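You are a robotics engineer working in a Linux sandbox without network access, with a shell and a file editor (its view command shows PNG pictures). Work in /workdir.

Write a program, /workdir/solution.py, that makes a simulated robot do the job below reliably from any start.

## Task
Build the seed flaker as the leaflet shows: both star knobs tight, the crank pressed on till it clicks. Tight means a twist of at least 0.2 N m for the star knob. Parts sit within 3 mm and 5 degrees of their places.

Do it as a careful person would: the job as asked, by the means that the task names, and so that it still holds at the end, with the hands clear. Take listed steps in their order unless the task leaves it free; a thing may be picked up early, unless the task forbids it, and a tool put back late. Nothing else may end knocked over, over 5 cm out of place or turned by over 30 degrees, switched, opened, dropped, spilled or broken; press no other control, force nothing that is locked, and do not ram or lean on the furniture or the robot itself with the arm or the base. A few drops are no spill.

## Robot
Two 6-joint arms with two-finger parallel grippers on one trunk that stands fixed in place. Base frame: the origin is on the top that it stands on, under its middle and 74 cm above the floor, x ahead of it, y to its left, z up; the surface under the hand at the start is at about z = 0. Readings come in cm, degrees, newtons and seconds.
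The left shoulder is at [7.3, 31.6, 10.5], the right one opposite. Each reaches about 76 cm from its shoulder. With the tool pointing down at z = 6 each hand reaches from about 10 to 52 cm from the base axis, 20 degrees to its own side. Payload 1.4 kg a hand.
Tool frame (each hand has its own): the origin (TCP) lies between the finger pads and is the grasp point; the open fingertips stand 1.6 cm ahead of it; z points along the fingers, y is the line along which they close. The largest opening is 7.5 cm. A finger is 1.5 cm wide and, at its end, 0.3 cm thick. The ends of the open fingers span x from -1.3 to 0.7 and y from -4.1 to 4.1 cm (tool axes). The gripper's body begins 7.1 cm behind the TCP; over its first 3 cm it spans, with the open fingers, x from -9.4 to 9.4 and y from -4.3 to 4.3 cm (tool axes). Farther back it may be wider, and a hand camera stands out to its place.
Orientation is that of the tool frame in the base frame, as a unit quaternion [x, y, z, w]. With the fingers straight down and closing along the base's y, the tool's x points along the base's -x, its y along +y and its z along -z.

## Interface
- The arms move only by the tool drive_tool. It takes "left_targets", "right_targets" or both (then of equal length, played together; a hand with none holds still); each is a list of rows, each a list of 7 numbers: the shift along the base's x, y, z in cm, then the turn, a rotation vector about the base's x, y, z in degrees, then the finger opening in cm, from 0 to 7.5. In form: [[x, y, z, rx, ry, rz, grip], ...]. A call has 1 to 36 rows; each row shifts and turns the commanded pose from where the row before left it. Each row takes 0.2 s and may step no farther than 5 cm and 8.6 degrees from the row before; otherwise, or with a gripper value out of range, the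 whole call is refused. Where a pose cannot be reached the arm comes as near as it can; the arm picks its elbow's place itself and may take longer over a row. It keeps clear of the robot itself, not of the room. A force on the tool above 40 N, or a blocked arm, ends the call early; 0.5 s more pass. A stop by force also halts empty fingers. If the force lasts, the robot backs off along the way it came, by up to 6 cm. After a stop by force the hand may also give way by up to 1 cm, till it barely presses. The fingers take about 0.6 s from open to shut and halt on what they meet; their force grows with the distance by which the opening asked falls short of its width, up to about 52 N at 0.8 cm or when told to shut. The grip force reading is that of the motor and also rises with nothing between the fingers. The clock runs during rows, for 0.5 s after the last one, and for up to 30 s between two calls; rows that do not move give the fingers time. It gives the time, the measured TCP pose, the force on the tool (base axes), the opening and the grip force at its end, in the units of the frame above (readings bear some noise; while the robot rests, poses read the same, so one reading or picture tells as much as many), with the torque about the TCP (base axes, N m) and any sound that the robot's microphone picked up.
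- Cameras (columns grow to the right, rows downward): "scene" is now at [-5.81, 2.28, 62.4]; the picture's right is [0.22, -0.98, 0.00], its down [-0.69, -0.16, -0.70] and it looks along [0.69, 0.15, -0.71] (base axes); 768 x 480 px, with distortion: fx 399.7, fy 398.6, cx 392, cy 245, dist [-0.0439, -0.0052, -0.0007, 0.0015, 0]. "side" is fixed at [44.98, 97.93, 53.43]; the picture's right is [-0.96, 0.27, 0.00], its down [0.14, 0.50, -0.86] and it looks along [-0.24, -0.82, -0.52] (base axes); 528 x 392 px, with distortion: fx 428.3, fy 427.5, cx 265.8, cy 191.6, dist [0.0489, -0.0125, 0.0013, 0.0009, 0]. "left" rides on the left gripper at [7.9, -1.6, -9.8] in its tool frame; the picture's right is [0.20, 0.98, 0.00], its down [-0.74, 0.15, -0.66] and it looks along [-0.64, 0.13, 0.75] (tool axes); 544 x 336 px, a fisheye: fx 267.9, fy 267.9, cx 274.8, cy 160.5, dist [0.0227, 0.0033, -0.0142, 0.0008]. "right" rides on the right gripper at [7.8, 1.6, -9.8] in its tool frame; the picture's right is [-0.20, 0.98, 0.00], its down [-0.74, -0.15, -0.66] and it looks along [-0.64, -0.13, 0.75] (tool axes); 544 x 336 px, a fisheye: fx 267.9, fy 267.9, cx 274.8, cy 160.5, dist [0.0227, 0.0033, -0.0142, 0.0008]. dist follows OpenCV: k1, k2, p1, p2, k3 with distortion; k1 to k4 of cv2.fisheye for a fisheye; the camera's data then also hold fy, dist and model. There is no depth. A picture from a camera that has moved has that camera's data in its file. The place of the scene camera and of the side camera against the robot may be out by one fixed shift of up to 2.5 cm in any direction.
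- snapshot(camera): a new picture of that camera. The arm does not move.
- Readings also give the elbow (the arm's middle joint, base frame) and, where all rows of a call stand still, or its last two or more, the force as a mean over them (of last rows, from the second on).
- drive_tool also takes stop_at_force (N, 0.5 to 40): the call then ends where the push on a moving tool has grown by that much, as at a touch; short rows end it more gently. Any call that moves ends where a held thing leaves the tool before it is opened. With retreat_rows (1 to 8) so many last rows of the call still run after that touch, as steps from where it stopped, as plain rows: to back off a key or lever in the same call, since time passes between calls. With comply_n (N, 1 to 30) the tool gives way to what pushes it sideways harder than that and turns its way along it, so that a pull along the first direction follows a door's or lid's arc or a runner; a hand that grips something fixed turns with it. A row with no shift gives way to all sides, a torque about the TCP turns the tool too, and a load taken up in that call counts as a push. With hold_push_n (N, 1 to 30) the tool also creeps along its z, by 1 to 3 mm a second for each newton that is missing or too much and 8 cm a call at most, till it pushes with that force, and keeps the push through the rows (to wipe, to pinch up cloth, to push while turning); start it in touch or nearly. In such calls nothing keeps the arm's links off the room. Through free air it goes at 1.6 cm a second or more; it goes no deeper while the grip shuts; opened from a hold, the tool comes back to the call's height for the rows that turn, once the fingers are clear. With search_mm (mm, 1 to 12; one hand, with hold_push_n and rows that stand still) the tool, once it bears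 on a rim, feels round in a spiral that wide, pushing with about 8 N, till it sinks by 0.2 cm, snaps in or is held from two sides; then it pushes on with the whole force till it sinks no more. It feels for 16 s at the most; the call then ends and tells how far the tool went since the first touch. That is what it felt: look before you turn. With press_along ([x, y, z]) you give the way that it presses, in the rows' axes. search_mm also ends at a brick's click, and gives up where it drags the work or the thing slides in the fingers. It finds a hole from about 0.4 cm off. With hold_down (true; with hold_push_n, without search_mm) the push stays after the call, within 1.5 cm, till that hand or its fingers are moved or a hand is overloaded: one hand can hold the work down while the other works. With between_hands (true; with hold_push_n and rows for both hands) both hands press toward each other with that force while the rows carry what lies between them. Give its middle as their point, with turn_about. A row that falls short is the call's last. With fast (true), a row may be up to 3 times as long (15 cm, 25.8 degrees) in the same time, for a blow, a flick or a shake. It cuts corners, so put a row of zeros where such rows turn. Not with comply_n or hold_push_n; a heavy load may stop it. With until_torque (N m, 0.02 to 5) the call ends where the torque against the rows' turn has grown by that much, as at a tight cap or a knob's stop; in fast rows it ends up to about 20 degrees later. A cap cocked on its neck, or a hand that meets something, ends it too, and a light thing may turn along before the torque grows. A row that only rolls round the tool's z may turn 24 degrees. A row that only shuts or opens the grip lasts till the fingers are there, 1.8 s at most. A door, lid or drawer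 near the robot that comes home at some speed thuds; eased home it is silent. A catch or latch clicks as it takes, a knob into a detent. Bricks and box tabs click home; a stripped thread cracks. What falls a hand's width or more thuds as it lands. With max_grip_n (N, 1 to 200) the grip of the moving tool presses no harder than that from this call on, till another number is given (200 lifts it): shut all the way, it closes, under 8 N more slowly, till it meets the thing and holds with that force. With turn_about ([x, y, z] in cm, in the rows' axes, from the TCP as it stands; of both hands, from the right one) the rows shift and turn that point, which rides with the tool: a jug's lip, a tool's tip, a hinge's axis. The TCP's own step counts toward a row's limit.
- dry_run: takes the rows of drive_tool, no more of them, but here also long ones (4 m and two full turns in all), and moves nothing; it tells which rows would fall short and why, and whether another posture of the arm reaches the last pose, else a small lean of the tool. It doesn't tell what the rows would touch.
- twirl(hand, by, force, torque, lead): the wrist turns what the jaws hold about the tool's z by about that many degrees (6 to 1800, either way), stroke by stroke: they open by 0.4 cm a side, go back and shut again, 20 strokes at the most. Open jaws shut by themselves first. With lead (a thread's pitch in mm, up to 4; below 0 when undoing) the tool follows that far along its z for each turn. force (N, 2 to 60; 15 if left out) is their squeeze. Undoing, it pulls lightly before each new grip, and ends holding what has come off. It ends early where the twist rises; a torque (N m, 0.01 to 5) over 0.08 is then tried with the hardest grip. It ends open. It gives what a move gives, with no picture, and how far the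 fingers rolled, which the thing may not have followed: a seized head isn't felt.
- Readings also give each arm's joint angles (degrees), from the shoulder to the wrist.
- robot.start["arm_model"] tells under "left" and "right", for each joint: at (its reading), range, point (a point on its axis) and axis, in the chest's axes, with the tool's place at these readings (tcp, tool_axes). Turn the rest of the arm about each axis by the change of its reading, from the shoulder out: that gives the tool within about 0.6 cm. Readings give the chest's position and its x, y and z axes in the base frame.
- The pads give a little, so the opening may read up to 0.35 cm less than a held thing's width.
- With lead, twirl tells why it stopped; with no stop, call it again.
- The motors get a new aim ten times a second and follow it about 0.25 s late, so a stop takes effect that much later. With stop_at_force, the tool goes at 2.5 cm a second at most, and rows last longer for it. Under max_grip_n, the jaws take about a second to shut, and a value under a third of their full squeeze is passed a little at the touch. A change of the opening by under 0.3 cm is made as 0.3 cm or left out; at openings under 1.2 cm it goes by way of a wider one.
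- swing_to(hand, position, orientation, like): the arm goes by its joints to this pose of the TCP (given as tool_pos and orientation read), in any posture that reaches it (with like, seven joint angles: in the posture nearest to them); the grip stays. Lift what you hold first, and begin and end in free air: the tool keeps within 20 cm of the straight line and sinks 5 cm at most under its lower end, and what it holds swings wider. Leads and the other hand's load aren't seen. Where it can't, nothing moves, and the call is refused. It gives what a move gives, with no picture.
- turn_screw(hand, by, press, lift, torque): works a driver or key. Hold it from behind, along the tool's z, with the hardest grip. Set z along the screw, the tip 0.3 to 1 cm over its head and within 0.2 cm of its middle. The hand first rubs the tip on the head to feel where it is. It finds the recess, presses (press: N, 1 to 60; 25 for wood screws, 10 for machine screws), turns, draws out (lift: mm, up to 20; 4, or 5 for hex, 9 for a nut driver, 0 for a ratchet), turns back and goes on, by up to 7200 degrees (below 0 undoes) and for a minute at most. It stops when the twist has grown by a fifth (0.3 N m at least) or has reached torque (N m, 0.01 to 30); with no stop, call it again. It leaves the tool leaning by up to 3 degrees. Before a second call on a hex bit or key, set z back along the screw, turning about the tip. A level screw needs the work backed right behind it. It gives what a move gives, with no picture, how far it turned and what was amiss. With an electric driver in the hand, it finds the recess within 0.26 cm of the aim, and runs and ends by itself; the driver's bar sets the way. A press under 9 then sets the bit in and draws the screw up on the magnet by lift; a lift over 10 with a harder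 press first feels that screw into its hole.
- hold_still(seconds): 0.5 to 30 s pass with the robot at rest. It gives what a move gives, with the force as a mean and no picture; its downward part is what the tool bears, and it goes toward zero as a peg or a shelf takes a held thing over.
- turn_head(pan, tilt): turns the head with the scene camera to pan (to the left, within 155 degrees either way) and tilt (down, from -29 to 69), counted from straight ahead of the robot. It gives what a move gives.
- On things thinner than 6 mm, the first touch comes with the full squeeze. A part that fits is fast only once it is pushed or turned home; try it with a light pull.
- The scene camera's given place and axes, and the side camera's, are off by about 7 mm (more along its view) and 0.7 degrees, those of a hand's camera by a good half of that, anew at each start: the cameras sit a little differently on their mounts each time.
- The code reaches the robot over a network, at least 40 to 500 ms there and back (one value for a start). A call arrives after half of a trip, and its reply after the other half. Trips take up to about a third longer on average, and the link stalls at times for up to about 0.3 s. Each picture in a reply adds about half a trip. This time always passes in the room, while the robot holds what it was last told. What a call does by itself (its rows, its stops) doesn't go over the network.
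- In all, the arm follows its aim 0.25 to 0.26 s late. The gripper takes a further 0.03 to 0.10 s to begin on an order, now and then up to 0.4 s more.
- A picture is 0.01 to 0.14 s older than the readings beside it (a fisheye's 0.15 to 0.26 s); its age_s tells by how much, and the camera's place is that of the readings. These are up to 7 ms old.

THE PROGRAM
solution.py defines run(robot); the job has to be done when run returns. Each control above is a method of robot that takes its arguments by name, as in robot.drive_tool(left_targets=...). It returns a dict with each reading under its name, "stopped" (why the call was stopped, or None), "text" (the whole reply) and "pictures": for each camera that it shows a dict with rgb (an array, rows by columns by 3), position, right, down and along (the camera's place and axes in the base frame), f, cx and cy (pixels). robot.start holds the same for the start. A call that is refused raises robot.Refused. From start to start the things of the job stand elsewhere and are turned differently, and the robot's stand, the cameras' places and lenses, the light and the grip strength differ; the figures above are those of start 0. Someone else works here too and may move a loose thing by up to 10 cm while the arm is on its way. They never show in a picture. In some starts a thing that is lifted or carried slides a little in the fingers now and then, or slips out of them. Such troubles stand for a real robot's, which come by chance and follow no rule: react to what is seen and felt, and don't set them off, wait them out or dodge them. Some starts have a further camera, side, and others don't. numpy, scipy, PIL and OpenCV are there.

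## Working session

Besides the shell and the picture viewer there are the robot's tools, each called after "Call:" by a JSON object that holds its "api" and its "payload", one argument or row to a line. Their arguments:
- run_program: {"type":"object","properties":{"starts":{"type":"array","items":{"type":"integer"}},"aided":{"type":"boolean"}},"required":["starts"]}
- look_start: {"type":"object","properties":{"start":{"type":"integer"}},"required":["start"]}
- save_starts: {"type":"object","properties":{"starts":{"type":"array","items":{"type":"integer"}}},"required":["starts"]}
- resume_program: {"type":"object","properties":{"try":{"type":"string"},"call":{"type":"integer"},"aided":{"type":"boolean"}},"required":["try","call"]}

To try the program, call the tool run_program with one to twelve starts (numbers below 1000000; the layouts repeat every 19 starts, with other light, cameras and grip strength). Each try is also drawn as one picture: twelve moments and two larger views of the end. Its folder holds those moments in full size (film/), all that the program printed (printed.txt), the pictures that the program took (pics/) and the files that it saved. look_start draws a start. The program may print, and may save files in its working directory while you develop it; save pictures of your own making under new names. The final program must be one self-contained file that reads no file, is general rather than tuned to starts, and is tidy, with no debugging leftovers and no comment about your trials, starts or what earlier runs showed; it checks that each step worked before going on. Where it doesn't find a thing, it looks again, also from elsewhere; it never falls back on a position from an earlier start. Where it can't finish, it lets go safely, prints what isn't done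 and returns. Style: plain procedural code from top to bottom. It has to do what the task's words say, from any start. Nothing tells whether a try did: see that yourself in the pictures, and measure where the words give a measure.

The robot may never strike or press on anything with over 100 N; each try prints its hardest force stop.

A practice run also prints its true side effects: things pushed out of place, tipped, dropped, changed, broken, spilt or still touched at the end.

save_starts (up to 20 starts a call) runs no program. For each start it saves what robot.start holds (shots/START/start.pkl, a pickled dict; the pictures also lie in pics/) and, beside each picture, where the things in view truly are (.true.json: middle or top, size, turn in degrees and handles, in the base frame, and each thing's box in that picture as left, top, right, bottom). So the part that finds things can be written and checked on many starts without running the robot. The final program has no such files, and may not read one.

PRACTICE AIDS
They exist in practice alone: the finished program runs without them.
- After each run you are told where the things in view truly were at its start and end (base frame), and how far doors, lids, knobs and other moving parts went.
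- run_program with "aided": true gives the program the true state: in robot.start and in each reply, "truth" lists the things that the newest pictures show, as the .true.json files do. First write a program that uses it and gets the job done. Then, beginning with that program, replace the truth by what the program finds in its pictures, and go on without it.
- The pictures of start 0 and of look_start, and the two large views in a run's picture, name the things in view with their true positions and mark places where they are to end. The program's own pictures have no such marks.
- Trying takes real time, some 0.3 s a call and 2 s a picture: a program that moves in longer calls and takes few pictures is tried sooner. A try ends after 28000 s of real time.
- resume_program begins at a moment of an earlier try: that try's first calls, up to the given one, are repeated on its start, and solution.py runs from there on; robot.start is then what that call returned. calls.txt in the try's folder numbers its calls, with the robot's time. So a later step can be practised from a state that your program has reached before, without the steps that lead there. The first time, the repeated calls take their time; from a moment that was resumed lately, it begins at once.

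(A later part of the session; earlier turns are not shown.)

View /workdir/v/show.jpg

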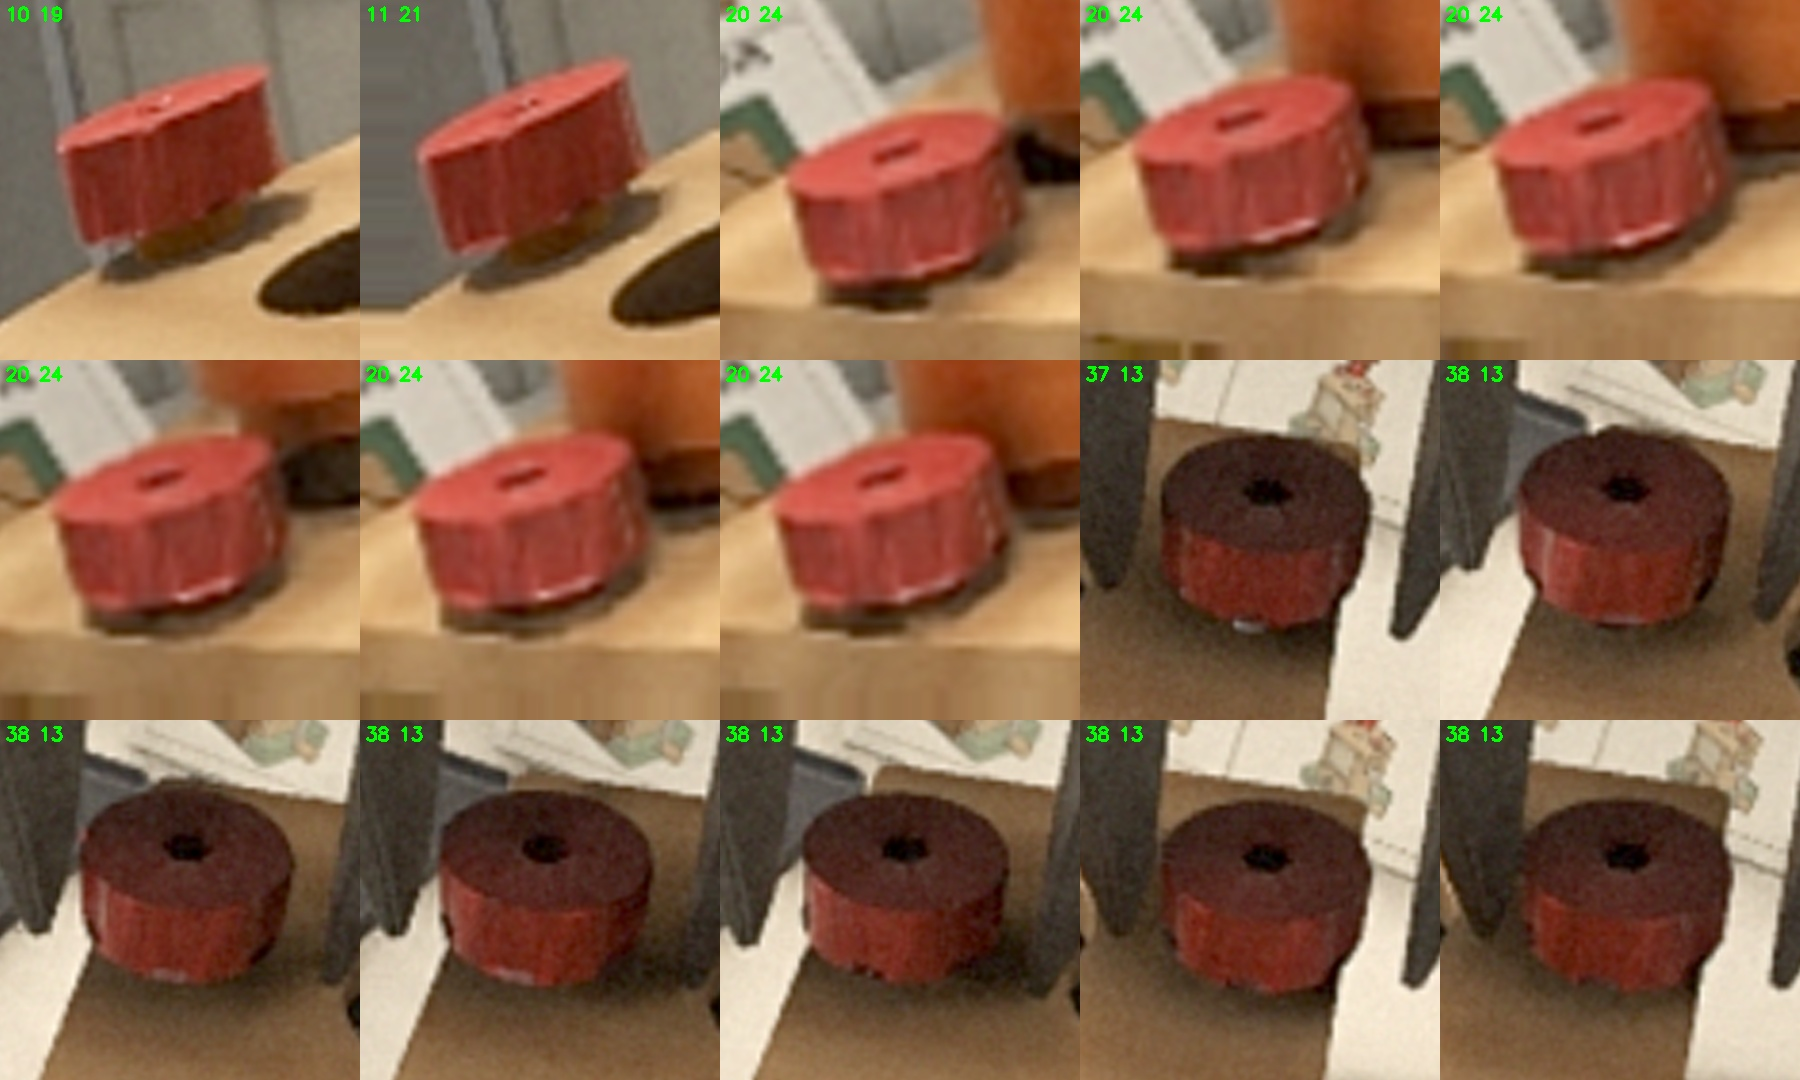

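```bash
cd /workdir; wc -l src/*.py; cat src/10_geometry.py src/20_shapes.py src/30_state.py
```

```text
   101 src/10_geometry.py
   296 src/20_shapes.py
   226 src/30_state.py
   505 src/40_vision.py
   221 src/50_motion.py
   140 src/60_looking.py
   135 src/70_places.py
   310 src/80_handling.py
    58 src/85_foot.py
    76 src/86_knob.py
    46 src/87_crank.py
    99 src/90_job.py
  2213 total
"""Build the seed flaker as its leaflet shows.

The parts are found by their colours and edges. One Kalman filter holds the poses of all parts
together with the errors of the arms and cameras, and every picture refines it. Each part is picked,
measured in the hand, lined up over its place under both hand cameras, put in and checked.
Lengths are in cm and angles in degrees; poses are 4 x 4 matrices.
"""
from itertools import product
from types import SimpleNamespace

import cv2
import numpy as np
from numpy.linalg import inv, norm
from scipy.sparse.csgraph import dijkstra
from scipy.spatial import ConvexHull

HANDS = ("left", "right")
RAD = np.pi / 180
UP = np.array([0.0, 0.0, 1.0])
WORLD = SimpleNamespace()


def log(*words):
    pass


class Trouble(Exception):
    """A step did not work."""


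# ---------------------------------------------------------------------------------------- geometry

def frame(shift=(0, 0, 0), turn=(0, 0, 0)):
    """The pose with that shift and that rotation vector or matrix."""
    T = np.eye(4)
    T[:3, 3] = shift
    T[:3, :3] = turn if np.ndim(turn) == 2 else cv2.Rodrigues(np.asarray(turn, float) * RAD)[0]
    return T


def at(x=0, y=0, z=0, yaw=0):
    return frame((x, y, z), (0, 0, yaw))


def turned(x=0, y=0, z=0):
    return frame(turn=(x, y, z))


def turn_of(T):
    R = T[:3, :3]
    half = np.array([R[2, 1] - R[1, 2], R[0, 2] - R[2, 0], R[1, 0] - R[0, 1]]) / 2
    if np.trace(R) > 2.9:
        return half * (1 + half @ half / 6) / RAD
    return cv2.Rodrigues(R)[0].ravel() / RAD


def twist(six):
    return frame(six[:3], six[3:])


def twist_of(T):
    return np.concatenate([T[:3, 3], turn_of(T)])


def yaw_of(T):
    return np.arctan2(T[1, 0], T[0, 0]) / RAD


def wrapped(angle, period=360):
    return (angle + period / 2) % period - period / 2


def heading(angle):
    return np.array([np.cos(angle * RAD), np.sin(angle * RAD), 0])


def bearing(vector):
    return np.arctan2(vector[1], vector[0]) / RAD


def apply(T, points):
    return np.asarray(points) @ T[:3, :3].T + T[:3, 3]


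def adjoint(T):
    """Carries a small twist in the frame T over to the frame that T is given in."""
    x, y, z = T[:3, 3] * RAD
    A = np.zeros((6, 6))
    A[:3, :3] = A[3:, 3:] = T[:3, :3]
    A[:3, 3:] = np.array([[0, -z, y], [z, 0, -x], [-y, x, 0]]) @ T[:3, :3]
    return A


def between(A, B, share):
    R = frame(turn=turn_of(B @ inv(A)) * share)[:3, :3] @ A[:3, :3]
    return frame(A[:3, 3] + (B[:3, 3] - A[:3, 3]) * share, R)


def tool_at(point, azimuth=0, tilt=0, lean=0):
    """A tool pose that points down, tilted forward about its closing line and leant sideways."""
    return at(*point, azimuth) @ turned(x=lean) @ turned(y=180 - tilt)
# ------------------------------------------------------------------------------------------ shapes
# A shape has sharp edges (rows of point, direction and share of the edge), cones whose outline
# depends on the view, and convex solids with a colour each.

ALONG_X, ALONG_Y = turned(y=90), turned(x=-90)
FOOT_TOP, SLOT_FLOOR, SIDE_TOP, AXLE_HEIGHT, PLATE_TOP, STUD_TIP = 2.6, 1.0, 12.5, 9.05, 13.5, 14.2
SIDE_X, NOTCH_Y, GROOVE_Y = 4.0, 1.65, 3.92


def new_shape():
    return {"edges": [np.zeros((0, 7))], "cones": [], "solids": [], "colours": []}


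def line(a, b, step=0.4):
    a, b = np.array(a, float), np.array(b, float)
    n = max(1, int(norm(b - a) / step))
    rows = np.empty((n, 7))
    rows[:, :3] = a + (b - a) * (np.arange(n)[:, None] + 0.5) / n
    rows[:, 3:6], rows[:, 6] = (b - a) / norm(b - a), 1 / n
    return rows


def ring(T, radius, first=0, span=360):
    n = int(max(span / 30, radius * span * RAD / 0.4))
    a = (first + span * (np.arange(n) + 0.5) / n) * RAD
    c, s = np.cos(a), np.sin(a)
    return np.c_[apply(T, np.c_[radius * c, radius * s, 0 * a]), np.c_[-s, c, 0 * a] @ T[:3, :3].T,
                 np.full(n, span / 90 / n)]


def corners(xs, ys, zs):
    return np.array(list(product(xs, ys, zs)), float)


def add_solid(shape, points, colour):
    shape["solids"].append(np.array(points, float))
    shape["colours"].append(colour)


def add_path(shape, points, closed=True, step=0.4):
    ends = list(points[1:]) + list(points[:1] if closed else [])
    shape["edges"] += [line(a, b, step) for a, b in zip(points, ends)]


def add_rectangle(shape, xs, ys, z, step=0.4):
    add_path(shape, corners(xs, ys, [z])[[0, 1, 3, 2]], step=step)


def add_box(shape, xs, ys, zs, colour, step=0.4):
    for z in zs:
        add_rectangle(shape, xs, ys, z, step)
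    shape["edges"] += [line((x, y, zs[0]), (x, y, zs[1]), step) for x in xs for y in ys]
    add_solid(shape, corners(xs, ys, zs), colour)


def add_lathe(shape, T, profile, rims, colour):
    """A turned body about the z of T; profile is (z, radius) pairs, rims picks the sharp ones."""
    circle = np.array([heading(a) for a in range(0, 360, 24)])
    shape["edges"] += [ring(T @ at(z=profile[i][0]), profile[i][1]) for i in rims]
    for (z0, r0), (z1, r1) in zip(profile, profile[1:]):
        shape["cones"].append((T, z0, r0, z1, r1))
        add_solid(shape, apply(T, np.vstack([circle * r0 + z0 * UP, circle * r1 + z1 * UP])), colour)


def add_rounded_rims(shape, a, b, radius, heights):
    for z, s in product(heights, (-1, 1)):
        shape["edges"] += [line((radius - a, s * b, z), (a - radius, s * b, z), 0.55),
                           line((s * a, radius - b, z), (s * a, b - radius, z), 0.55),
                           ring(at(s * (a - radius), s * (b - radius), z), radius, 90 - 90 * s, 90),
                           ring(at(-s * (a - radius), s * (b - radius), z), radius, 180 - 90 * s, 90)]


def distinct(rows, grain=0.001):
    return rows[np.unique((rows / grain).round() + 0.0, axis=0, return_index=True)[1]]


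def finished(shape, rests=(), period=360):
    """Adds what the searches and the clearance checks need; period is the symmetry about z."""
    faces, points, spots, tints = [], [], [], []
    for solid, colour in zip(shape["solids"], shape["colours"]):
        planes = distinct(ConvexHull(solid).equations)
        faces.append(distinct(np.vstack([planes, np.c_[np.eye(3), -solid.max(0)], np.c_[-np.eye(3), solid.min(0)]])))
        touching = (np.abs(solid @ planes[:, :3].T + planes[:, 3]) < 0.01).astype(int)
        for i, j in zip(*np.nonzero(np.triu(touching @ touching.T >= 2, 1))):
            if norm(solid[i] - solid[j]) > 1.2:
                points.append(line(solid[i], solid[j], 0.7)[:, :3])
        points.append(solid)
        inner = (solid + (solid.mean(0) - solid) * 0.4)[::max(1, len(solid) // 7)]
        spots += list(inner)
        tints += [colour] * len(inner)
    points = distinct(np.vstack(points), 0.25)
    middle = (points.min(0) + points.max(0)) / 2
    keep = [i for i, tint in enumerate(tints) if tint]
    keep = keep[::1 + len(keep) // 32]
    shape.update(edges=np.vstack(shape["edges"]), planes=np.vstack(faces), points=points,
                 starts=np.cumsum([0] + [len(f) for f in faces[:-1]]), middle=middle,
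                 radius=norm(points - middle, axis=1).max(), spots=np.array(spots)[keep],
                 tints=[tints[i] for i in keep], rests=list(rests) or [np.eye(4)], period=period)
    return shape


def foot_shape():
    """Its label is on the face towards -y."""
    shape = new_shape()
    add_rounded_rims(shape, 7.48, 6.48, 0.8, (0, FOOT_TOP))
    for s in (-1, 1):
        for z in (SLOT_FLOOR, FOOT_TOP):
            add_rectangle(shape, (s * SIDE_X - 0.76, s * SIDE_X + 0.76), (-4.86, 4.86), z, 0.5)
        add_solid(shape, np.vstack([corners((-7.45, 7.45), (s * 4.86, s * 5.9), (0, FOOT_TOP)),
                                    corners((-6.9, 6.9), [s * 6.45], (0, FOOT_TOP))]), "green")
        add_solid(shape, corners((s * 4.76, s * 7.45), (-5.5, 5.5), (0, FOOT_TOP)), "green")
    add_solid(shape, corners((-3.24, 3.24), (-5.5, 5.5), (0, FOOT_TOP)), "green")
    add_solid(shape, corners((-7, 7), (-6, 6), (0, SLOT_FLOOR)), None)
    return finished(shape, period=180)


def side_shape():
    """Its grooves are in the face towards +x."""
    shape = new_shape()
    t, w, h, notch, floor, deep = 0.7, 4.79, 11.5, 7.55, 5.5, 0.25
    n0, n1, g0, g1 = NOTCH_Y - 0.55, NOTCH_Y + 0.55, GROOVE_Y - 0.26, GROOVE_Y + 0.26
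    add_rectangle(shape, (-t, t), (-n0, n0), h, 0.45)
    for s in (-1, 1):
        add_path(shape, [(-t, s * 2.4, 0), (-t, s * w, 0), (t, s * w, 0), (t, s * 2.4, 0)], False, 0.35)
        add_path(shape, [(x, s * y, h) for x, y in ((-t, n1), (t, n1), (t, g0), (deep, g0), (deep, g1),
                                                    (t, g1), (t, w), (-t, w))])
        add_rectangle(shape, (-t, t), (s * n0, s * n1), notch, 0.5)
        add_path(shape, [(t, s * y, z) for y, z in ((g0, h), (g0, floor), (g1, floor), (g1, h))], False, 0.6)
        for x, (y, z) in product((-t, t), ((w, 0), (n0, notch), (n1, notch))):
            shape["edges"].append(line((x, s * y, z), (x, s * y, h), 0.55))
        for x, ys in ((t, (n1, g0)), (deep, (n1, w)), (t, (g1, w))):
            add_solid(shape, corners((-t, x), s * np.array(ys), (floor - 1, h)), "wood" if x == deep else None)
    for y, zs in ((w, (0, floor)), (g0, (floor - 1, notch)), (n0, (notch - 1, h))):
        add_solid(shape, corners((-t, t), (-y, y), zs), "wood")
    add_lathe(shape, at(), [(h, 0.26), (13.15, 0.26)], [], None)
    return finished(shape)


def roller_shape(end):
    """Its axis is x, and its shaft ends at -5.2 and at end."""
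    shape = new_shape()
    add_lathe(shape, ALONG_X, [(-3.14, 1.59), (3.14, 1.59)], [0, 1], "steel")
    add_lathe(shape, ALONG_X, [(-5.2, 0.47), (-3.14, 0.47)], [0], "steel")
    add_lathe(shape, ALONG_X, [(3.14, 0.47), (end, 0.47)], [1], "steel")
    return finished(shape, [at(z=1.6)], 360 if end > 5.2 else 180)


def block_shape():
    shape = new_shape()
    add_box(shape, (-0.69, 0.69), (-0.49, 0.49), (0, 3), "brass", 0.25)
    for s in (-1, 1):
        add_box(shape, (s * 0.79, s * 1.03), (-0.785, 0.785), (1.48, 3), "brass", 0.25)
    return finished(shape, period=180)


def panel_shape():
    shape = new_shape()
    add_box(shape, (-3.7, 3.7), (-0.2, 0.2), (0, 6), "cream", 0.35)
    shape["edges"] = [rows[(rows[:, 2] > 0) | (np.abs(rows[:, 0]) > 2.4)] for rows in shape["edges"]]
    return finished(shape, period=180)


def top_shape():
    shape = new_shape()
    add_rounded_rims(shape, 5.2, 4.8, 0.45, (0, 1))
    shape["edges"] += [ring(at(z=1), 1.65), ring(at(-SIDE_X, 0, 1), 0.355), ring(at(SIDE_X, 0, 1), 0.355)]
    for s in (-1, 1):
        add_solid(shape, corners((s * 1.65, s * 5.15), (-4.65, 4.65), (0, 1)), "wood")
        add_solid(shape, corners((-5.05, 5.05), (s * 1.65, s * 4.75), (0, 1)), "wood")
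    return finished(shape, [at(z=1), at()], 180)


def knob_shape():
    shape = new_shape()
    add_lathe(shape, at(), [(0, 1.24), (1.6, 1.32)], [0, 1], "red")
    shape["edges"].append(ring(at(z=1.6), 0.28))
    return finished(shape, period=0)


def crank_shape():
    """The origin is the mouth of its bore, x runs into the bore and y along the arm."""
    shape = new_shape()
    add_lathe(shape, ALONG_X, [(0, 1.09), (1.55, 1.09)], [0, 1], "steel")
    shape["edges"].append(ring(ALONG_X, 0.56))
    shape["edges"] += [line((x, -0.4, z), (x, 5.8, z)) for x in (1.55, 2.04) for z in (-0.9, 0.9)]
    add_solid(shape, corners((1.55, 2.04), (-0.9, 6.3), (-0.9, 0.9)), None)
    add_lathe(shape, at(y=5.47) @ ALONG_X, [(2.2, 0.8), (3.0, 1.03), (4.75, 1.03), (5.55, 0.74)], [3], "wood")
    return finished(shape, [at(z=1.08)])


def drawer_shape():
    """The origin is at the bottom of the front plate's back, and y runs to the rear."""
    shape = new_shape()
    a, length, h, wall = 3.2, 9.58, 3.37, 0.34
    add_box(shape, (-4, 4), (-0.6, 0), (0, 3.6), "wood")
    for x, front, rear, z in ((a, 0, length, 0), (a, 0, length, h), (a - wall, 0.4, length - wall, h)):
        add_path(shape, [(-x, front, z), (-x, rear, z), (x, rear, z), (x, front, z)], False, 0.5)
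    for s in (-1, 1):
        shape["edges"].append(line((s * a, length, 0), (s * a, length, h)))
        add_solid(shape, corners((s * (a - wall), s * a), (0, length), (0, h)), "wood")
    for ys in ((0, 0.4), (length - wall, length)):
        add_solid(shape, corners((-a, a), ys, (0, h)), "wood")
    add_solid(shape, corners((-a, a), (0, length), (0, wall)), "wood")
    add_lathe(shape, at(z=2.02) @ ALONG_Y, [(-2.2, 0.6), (-0.6, 0.66)], [0], None)
    return finished(shape)


def hopper_shape():
    shape = new_shape()
    add_lathe(shape, at(), [(0, 1.43), (0.8, 1.52)], [0], "copper")
    add_lathe(shape, at(), [(0.8, 2.01), (2.88, 2.04), (5.16, 3.56), (7, 3.55)], [0, 3], "copper")
    return finished(shape, period=0)


def lid_shape():
    shape = new_shape()
    add_lathe(shape, at(), [(0, 2.98), (0.69, 3.1)], [0], None)
    add_lathe(shape, at(), [(0.69, 3.7), (1.2, 3.7)], [0, 1], "wood")
    add_lathe(shape, at(), [(1.2, 0.92), (3.42, 1.03)], [1], "wood")
    return finished(shape, period=0)


def finger_shape(s):
    """One finger of a shut gripper in the tool's frame; s tells on which side of y it is."""
    shape = new_shape()
    tip, far_tip, far_root, root, nail, knee, shoulder = np.array([
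        (0.56, -0.03, 1.55), (-0.64, -0.04, 1.33), (-4.87, 0.21, -3.32), (0.66, 0.33, -5.22),
        (0.63, 0.28, 1.57), (0.63, 0.76, -1.12), (0.66, 2.03, -4.22)]) * (1, s, 1)
    add_path(shape, [root, tip, far_tip, far_root], False, 0.25)
    add_path(shape, [nail, knee, shoulder], False, 0.2)
    add_solid(shape, [tip, far_tip, far_root, root, nail, knee], None)
    add_solid(shape, [knee, shoulder, far_root, root], None)
    add_solid(shape, np.vstack([corners((-6.6, 1.1), (s * 0.2, s * 2.9), (-7.1, -6.0)),
                                [shoulder, far_root]]), None)
    return finished(shape)


def palm_shape():
    shape = new_shape()
    add_solid(shape, corners((-9.4, 2.0), (-4.5, 4.5), (-13.5, -7.1)), None)
    add_solid(shape, corners((1.0, 10.0), (-4.0, 4.0), (-13.5, -7.1)), None)
    return finished(shape)


SHAPES = {"foot": foot_shape(), "side": side_shape(), "long": roller_shape(8.0), "short": roller_shape(5.2),
          "block": block_shape(), "panel": panel_shape(), "top": top_shape(), "knob": knob_shape(),
          "crank": crank_shape(), "drawer": drawer_shape(), "hopper": hopper_shape(), "lid": lid_shape()}
FINGERS, PALM = {s: finger_shape(s) for s in (-1, 1)}, palm_shape()
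PARTS = ("foot", "knob 1", "knob 2", "hopper", "side 1", "side 2", "top", "drawer", "lid", "block 1", "block 2",
         "block 3", "block 4", "long roller", "short roller", "crank", "panel 1", "panel 2")


def kind_of(name):
    return name.split()[0]


def shape_of(name):
    return SHAPES[kind_of(name)]


def outline(shape, eye):
    """The sharp edges and the outlines of the round faces, as seen from eye."""
    rows = [shape["edges"]]
    for T, z0, r0, z1, r1 in shape["cones"]:
        x, y, z = (eye - T[:3, 3]) @ T[:3, :3]
        cosine = (r0 + (z - z0) * (r1 - r0) / (z1 - z0)) / (np.hypot(x, y) + 1e-9)
        for s in (-1, 1) if abs(cosine) < 1 else ():
            out = heading(bearing((x, y)) + s * np.arccos(cosine) / RAD)
            rows.append(line(*apply(T, [out * r0 + z0 * UP, out * r1 + z1 * UP]), 0.35))
    return np.vstack(rows)


def distance_to(shape, points):
    """How far the points lie outside the shape at least; below zero inside it."""
    heights = shape["planes"][:, :3] @ points.T + shape["planes"][:, 3:]
    return np.maximum.reduceat(heights, shape["starts"]).min(0)


def gap(a, Ta, b, Tb):
    """About how far two shapes are apart."""
    apart = norm(apply(Ta, a["middle"]) - apply(Tb, b["middle"])) - a["radius"] - b["radius"]
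    if apart > 2:
        return apart
    T = inv(Ta) @ Tb
    return min(distance_to(a, apply(T, b["points"])).min(), distance_to(b, apply(inv(T), a["points"])).min())


def behind(shape, points, eye, grow):
    """Which points the shape, grown by so much, hides from eye."""
    planes, starts = shape["planes"], shape["starts"]
    here = planes[:, :3] @ points.T + (planes[:, 3:] - grow)
    there = (planes[:, :3] @ eye + planes[:, 3] - grow)[:, None]
    cross = here / np.where(np.abs(here - there) < 1e-9, 1e-9, here - there)
    enter = np.maximum.reduceat(np.where(here > 0, np.where(there > 0, 2, cross), 0), starts)
    leave = np.minimum.reduceat(np.where((here <= 0) & (there > 0), cross, 1), starts)
    return (enter < leave).any(0)
# -------------------------------------------------------------------------------- what is believed
# Poses form a tree of nodes. WORLD.cover is the covariance of the small twists by which all nodes
# may be off, and of each arm's joint offsets and sag.

JOINTS = [0, 1, 3, 4, 5, 6]
PLAY = np.array([0.06, 0.06, 0.06, 0.15, 0.15, 0.15])
RESTING = np.array([0, 0, 0.03, 0.25, 0.25, 0])
SLIDING = np.array([1, 1, 0, 0, 0, 8.0])


def add_unknowns(sigma):
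    n = len(WORLD.cover)
    WORLD.cover = np.pad(WORLD.cover, (0, len(sigma)))
    WORLD.cover[n:, n:] = np.diag(np.square(sigma))
    return slice(n, n + len(sigma))


def set_node(name, parent, local, sigma=(0,) * 6, axes=None):
    """Starts a node afresh at a pose in its parent."""
    rows = WORLD.nodes[name].rows if name in WORLD.nodes else add_unknowns(np.zeros(6))
    WORLD.nodes[name] = SimpleNamespace(parent=parent, local=local, rows=rows)
    WORLD.cover[rows] = WORLD.cover[:, rows] = 0
    loosen(name, sigma, axes)


def spread_of(name, sigma, axes=None):
    """The covariance of a move of the node by about sigma, in its own frame or in the frame axes."""
    mix = np.eye(6) if axes is None else adjoint(inv(pose(name)) @ axes)
    return mix @ np.diag(np.square(sigma)) @ mix.T


def loosen(name, sigma, axes=None):
    rows = WORLD.nodes[name].rows
    WORLD.cover[rows, rows] += spread_of(name, sigma, axes)


def level(T):
    return frame(T[:3, 3])


def pose(name):
    if name is None:
        return np.eye(4)
    node = WORLD.nodes[name]
    if name in HANDS:
        return true_tool(name, WORLD.arms[name].q)
    return pose(node.parent) @ node.local


def relative(name, other):
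    return inv(pose(other)) @ pose(name)


def sensitivity(name):
    """The twist of the node in the base frame for each of the unknowns."""
    if name is None:
        return np.zeros((6, len(WORLD.cover)))
    node = WORLD.nodes[name]
    J = sensitivity(node.parent)
    J[:, node.rows] += adjoint(pose(name))
    if name in HANDS:
        arm = WORLD.arms[name]
        _, points, axes = chain(arm, arm.q + bend(arm, arm.q))
        joints = np.vstack([np.cross(points, axes).T * RAD, axes.T])
        J[:, arm.rows] += np.hstack([joints, joints[:, 1:4] * weight_on_joints(arm, arm.q)])
    return J


def relative_sensitivity(name, other):
    return adjoint(inv(pose(name))) @ (sensitivity(name) - sensitivity(other))


def doubt(name, other):
    """The covariance of the node's pose against the other node, along its own axes."""
    A = relative_sensitivity(name, other)
    return A @ WORLD.cover @ A.T


def hand_over(name, parent):
    """Lets the node ride on another parent from now on."""
    node, step = WORLD.nodes[name], np.eye(len(WORLD.cover))
    step[node.rows] = relative_sensitivity(name, parent)
    node.local, node.parent = relative(name, parent), parent
    WORLD.cover = step @ WORLD.cover @ step.T


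def learn(name, other, measured, information, pull=np.zeros(6)):
    """Takes in a measured pose of a node against another; pull is what the data still ask for there."""
    done = np.zeros(len(WORLD.cover))
    for _ in range(3):
        A = relative_sensitivity(name, other)
        spread = WORLD.cover @ A.T
        gain = spread @ inv(np.eye(6) + information @ A @ spread)
        step = gain @ (pull + information @ (twist_of(inv(relative(name, other)) @ measured) + A @ done)) - done
        done += step
        for node in WORLD.nodes.values():
            node.local = node.local @ twist(step[node.rows])
        for arm in WORLD.arms.values():
            arm.errors = arm.errors + step[arm.rows]
        if np.abs(step).max() < 0.2:
            break
    cover = WORLD.cover - gain @ information @ spread.T
    WORLD.cover = (cover + cover.T) / 2


def chain(arm, q):
    """The tool's pose, and the points and axes of the joints, for these joint angles."""
    R, shift, points, axes = np.eye(3), np.zeros(3), np.empty((6, 3)), np.empty((6, 3))
    for i, turn in enumerate(arm.axes * (q * RAD)[:, None]):
        points[i], axes[i] = R @ arm.points[i] + shift, R @ arm.axes[i]
        R = R @ cv2.Rodrigues(turn)[0]
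        shift = points[i] - R @ arm.points[i]
    return frame(shift, R) @ arm.tool, points, axes


def joints_for(arm, T):
    """The joint angles that bring the arm's model to T, or None. Links are complex: height + i reach."""
    move, side = T @ inv(arm.tool), arm.axes[4, 0]
    wrist = apply(move, arm.points[4]) - arm.points[0]
    R = at(yaw=-bearing(wrist))[:3, :3] @ move[:3, :3]
    pitch = np.arctan2(side * R[0, 1], side * R[2, 1])
    stand, upper, fore, last, _ = np.diff(arm.points, axis=0) @ (1j, 0, 1)
    span = wrist[2] + 1j * norm(wrist[:2]) - stand - last * np.exp(1j * pitch)
    cosine = (abs(span) ** 2 - abs(upper) ** 2 - abs(fore) ** 2) / (2 * abs(upper * fore))
    if abs(cosine) > 1:
        return None
    elbow = np.arccos(cosine) - np.angle(fore / upper)
    shoulder = np.angle(span / (upper + fore * np.exp(1j * elbow)))
    return wrapped(np.array([bearing(wrist) * RAD * arm.axes[0, 2], shoulder, elbow, pitch - shoulder - elbow,
                             np.arccos(np.clip(R[1, 1], -1, 1)), np.arctan2(side * R[1, 0], -side * R[1, 2])]) / RAD)


def upright_arm(model, chest):
    """The arm's model with all joints at zero, where its axes lie along those of the base."""
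    u, _, v = np.linalg.svd(np.array(model["tool_axes"], float).T)
    axes = np.array(model["axis"], float)[JOINTS] @ chest[:3, :3].T
    read = SimpleNamespace(points=apply(chest, model["point"])[JOINTS], axes=axes / norm(axes, axis=1, keepdims=True),
                           tool=chest @ frame(model["tcp"], u @ v))
    tool, points, axes = chain(read, -np.array(model["at"], float)[JOINTS])
    points[4] = points[5, 0], points[0, 1], tool[2, 3]
    points[5, 2], points[:4, 1] = tool[2, 3], points[0, 1]
    return SimpleNamespace(points=points, axes=axes.round(), tool=frame(tool[:3, 3], tool[:3, :3].round()),
                           limits=np.array(model["range"], float)[JOINTS])


def weight_on_joints(arm, q):
    """Roughly the torque of the arm's weight (N m) about the three pitching joints."""
    T, points, axes = chain(arm, q)
    middles = np.array([(points[1] + points[2]) / 2, (points[2] + points[3]) / 2, (points[4] + T[:3, 3]) / 2])
    masses, out = np.array([1.4, 1.0, 1.6]), np.array([axes[1, 1], -axes[1, 0], 0])
    return np.array([0.098 * masses[i:] @ (middles[i:] - points[i + 1]) @ out for i in range(3)])


def bend(arm, q):
    """By how much the true joint angles differ from those that the motors read."""
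    offsets = arm.errors[:6].copy()
    offsets[1:4] += arm.errors[6:] * weight_on_joints(arm, q)
    return offsets


def true_tool(hand, q):
    arm = WORLD.arms[hand]
    stand = pose(hand + " stand") @ arm.unstand
    return stand @ chain(arm, q + bend(arm, q))[0] @ WORLD.nodes[hand].local


def motors_for(hand, T):
    """The motor angles that truly bring the tool to T, or None."""
    arm = WORLD.arms[hand]
    q = joints_for(arm, inv(pose(hand + " stand") @ arm.unstand) @ T @ inv(WORLD.nodes[hand].local))
    return None if q is None else q - bend(arm, q - arm.errors[:6])


def joint_margin(hand, q):
    limits = WORLD.arms[hand].limits
    return -99 if q is None else min((q - limits[:, 0]).min(), (limits[:, 1] - q).min())


def read_tool(reply, hand):
    x, y, z, w = np.array(reply[hand + "_orientation"], float)
    axis = np.array([x, y, z])
    return frame(reply[hand + "_tool_pos"], axis / (norm(axis) + 1e-12) * 2 * np.arctan2(norm(axis), w) / RAD)


def read_camera(picture):
    u, _, v = np.linalg.svd(np.array([picture["right"], picture["down"], picture["along"]], float).T)
    return frame(picture["position"], u @ v)


def note_tool(hand, T):
    """Takes in a new reading of the tool's pose: the farther it went, the more of its play is new."""
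    arm, node = WORLD.arms[hand], WORLD.nodes[hand]
    q = joints_for(arm, T)
    kept = np.exp(-norm(q - arm.q) / 50)
    arm.q, node.local = q, twist(twist_of(node.local) * kept)
    WORLD.cover[node.rows] *= kept
    WORLD.cover[:, node.rows] *= kept
    loosen(hand, PLAY * np.sqrt(1.005 - kept ** 2))


def note(reply):
    for hand in HANDS:
        note_tool(hand, read_tool(reply, hand))
        WORLD.arms[hand].width = reply[hand + "_grip_width"]
    WORLD.reply = reply
    return reply


def begin(robot):
    start = robot.start
    vars(WORLD).update(robot=robot, cover=np.zeros((0, 0)), nodes={}, arms={}, found=set(), seats={}, threaded={},
                       trays=[], racks=[], unknown={}, dice=np.random.default_rng(1))
    chest = frame(start["chest position"], np.array(start["chest axes"], float).T)
    for hand in HANDS:
        arm = WORLD.arms[hand] = upright_arm(start["arm_model"][hand], chest)
        read = read_tool(start, hand)
        vars(arm).update(q=joints_for(arm, read), aim=read, lag=np.zeros(6), planned=joints_for(arm, read),
                         course=np.zeros(6), grip=7.5, holds=None, seat=at(), lens=start["pictures"][hand],
                         mount=inv(read) @ read_camera(start["pictures"][hand]),
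                         errors=np.array([0, 0, 0, 0, 0, 0, 0.1, 0.2, 0.1]),
                         rows=add_unknowns([2.5] * 6 + [0.15, 0.25, 0.3]))
        arm.unstand = at(*-arm.points[0, :2])
        set_node(hand + " stand", None, inv(arm.unstand), [0.7, 0.7, 0.7, 0.5, 0.5, 0.1])
        set_node(hand, hand + " stand", at(), PLAY)
        set_node(hand + " eye", hand, arm.mount, [0.25, 0.25, 0.6, 0.3, 0.3, 0.3])
    note(start)
```

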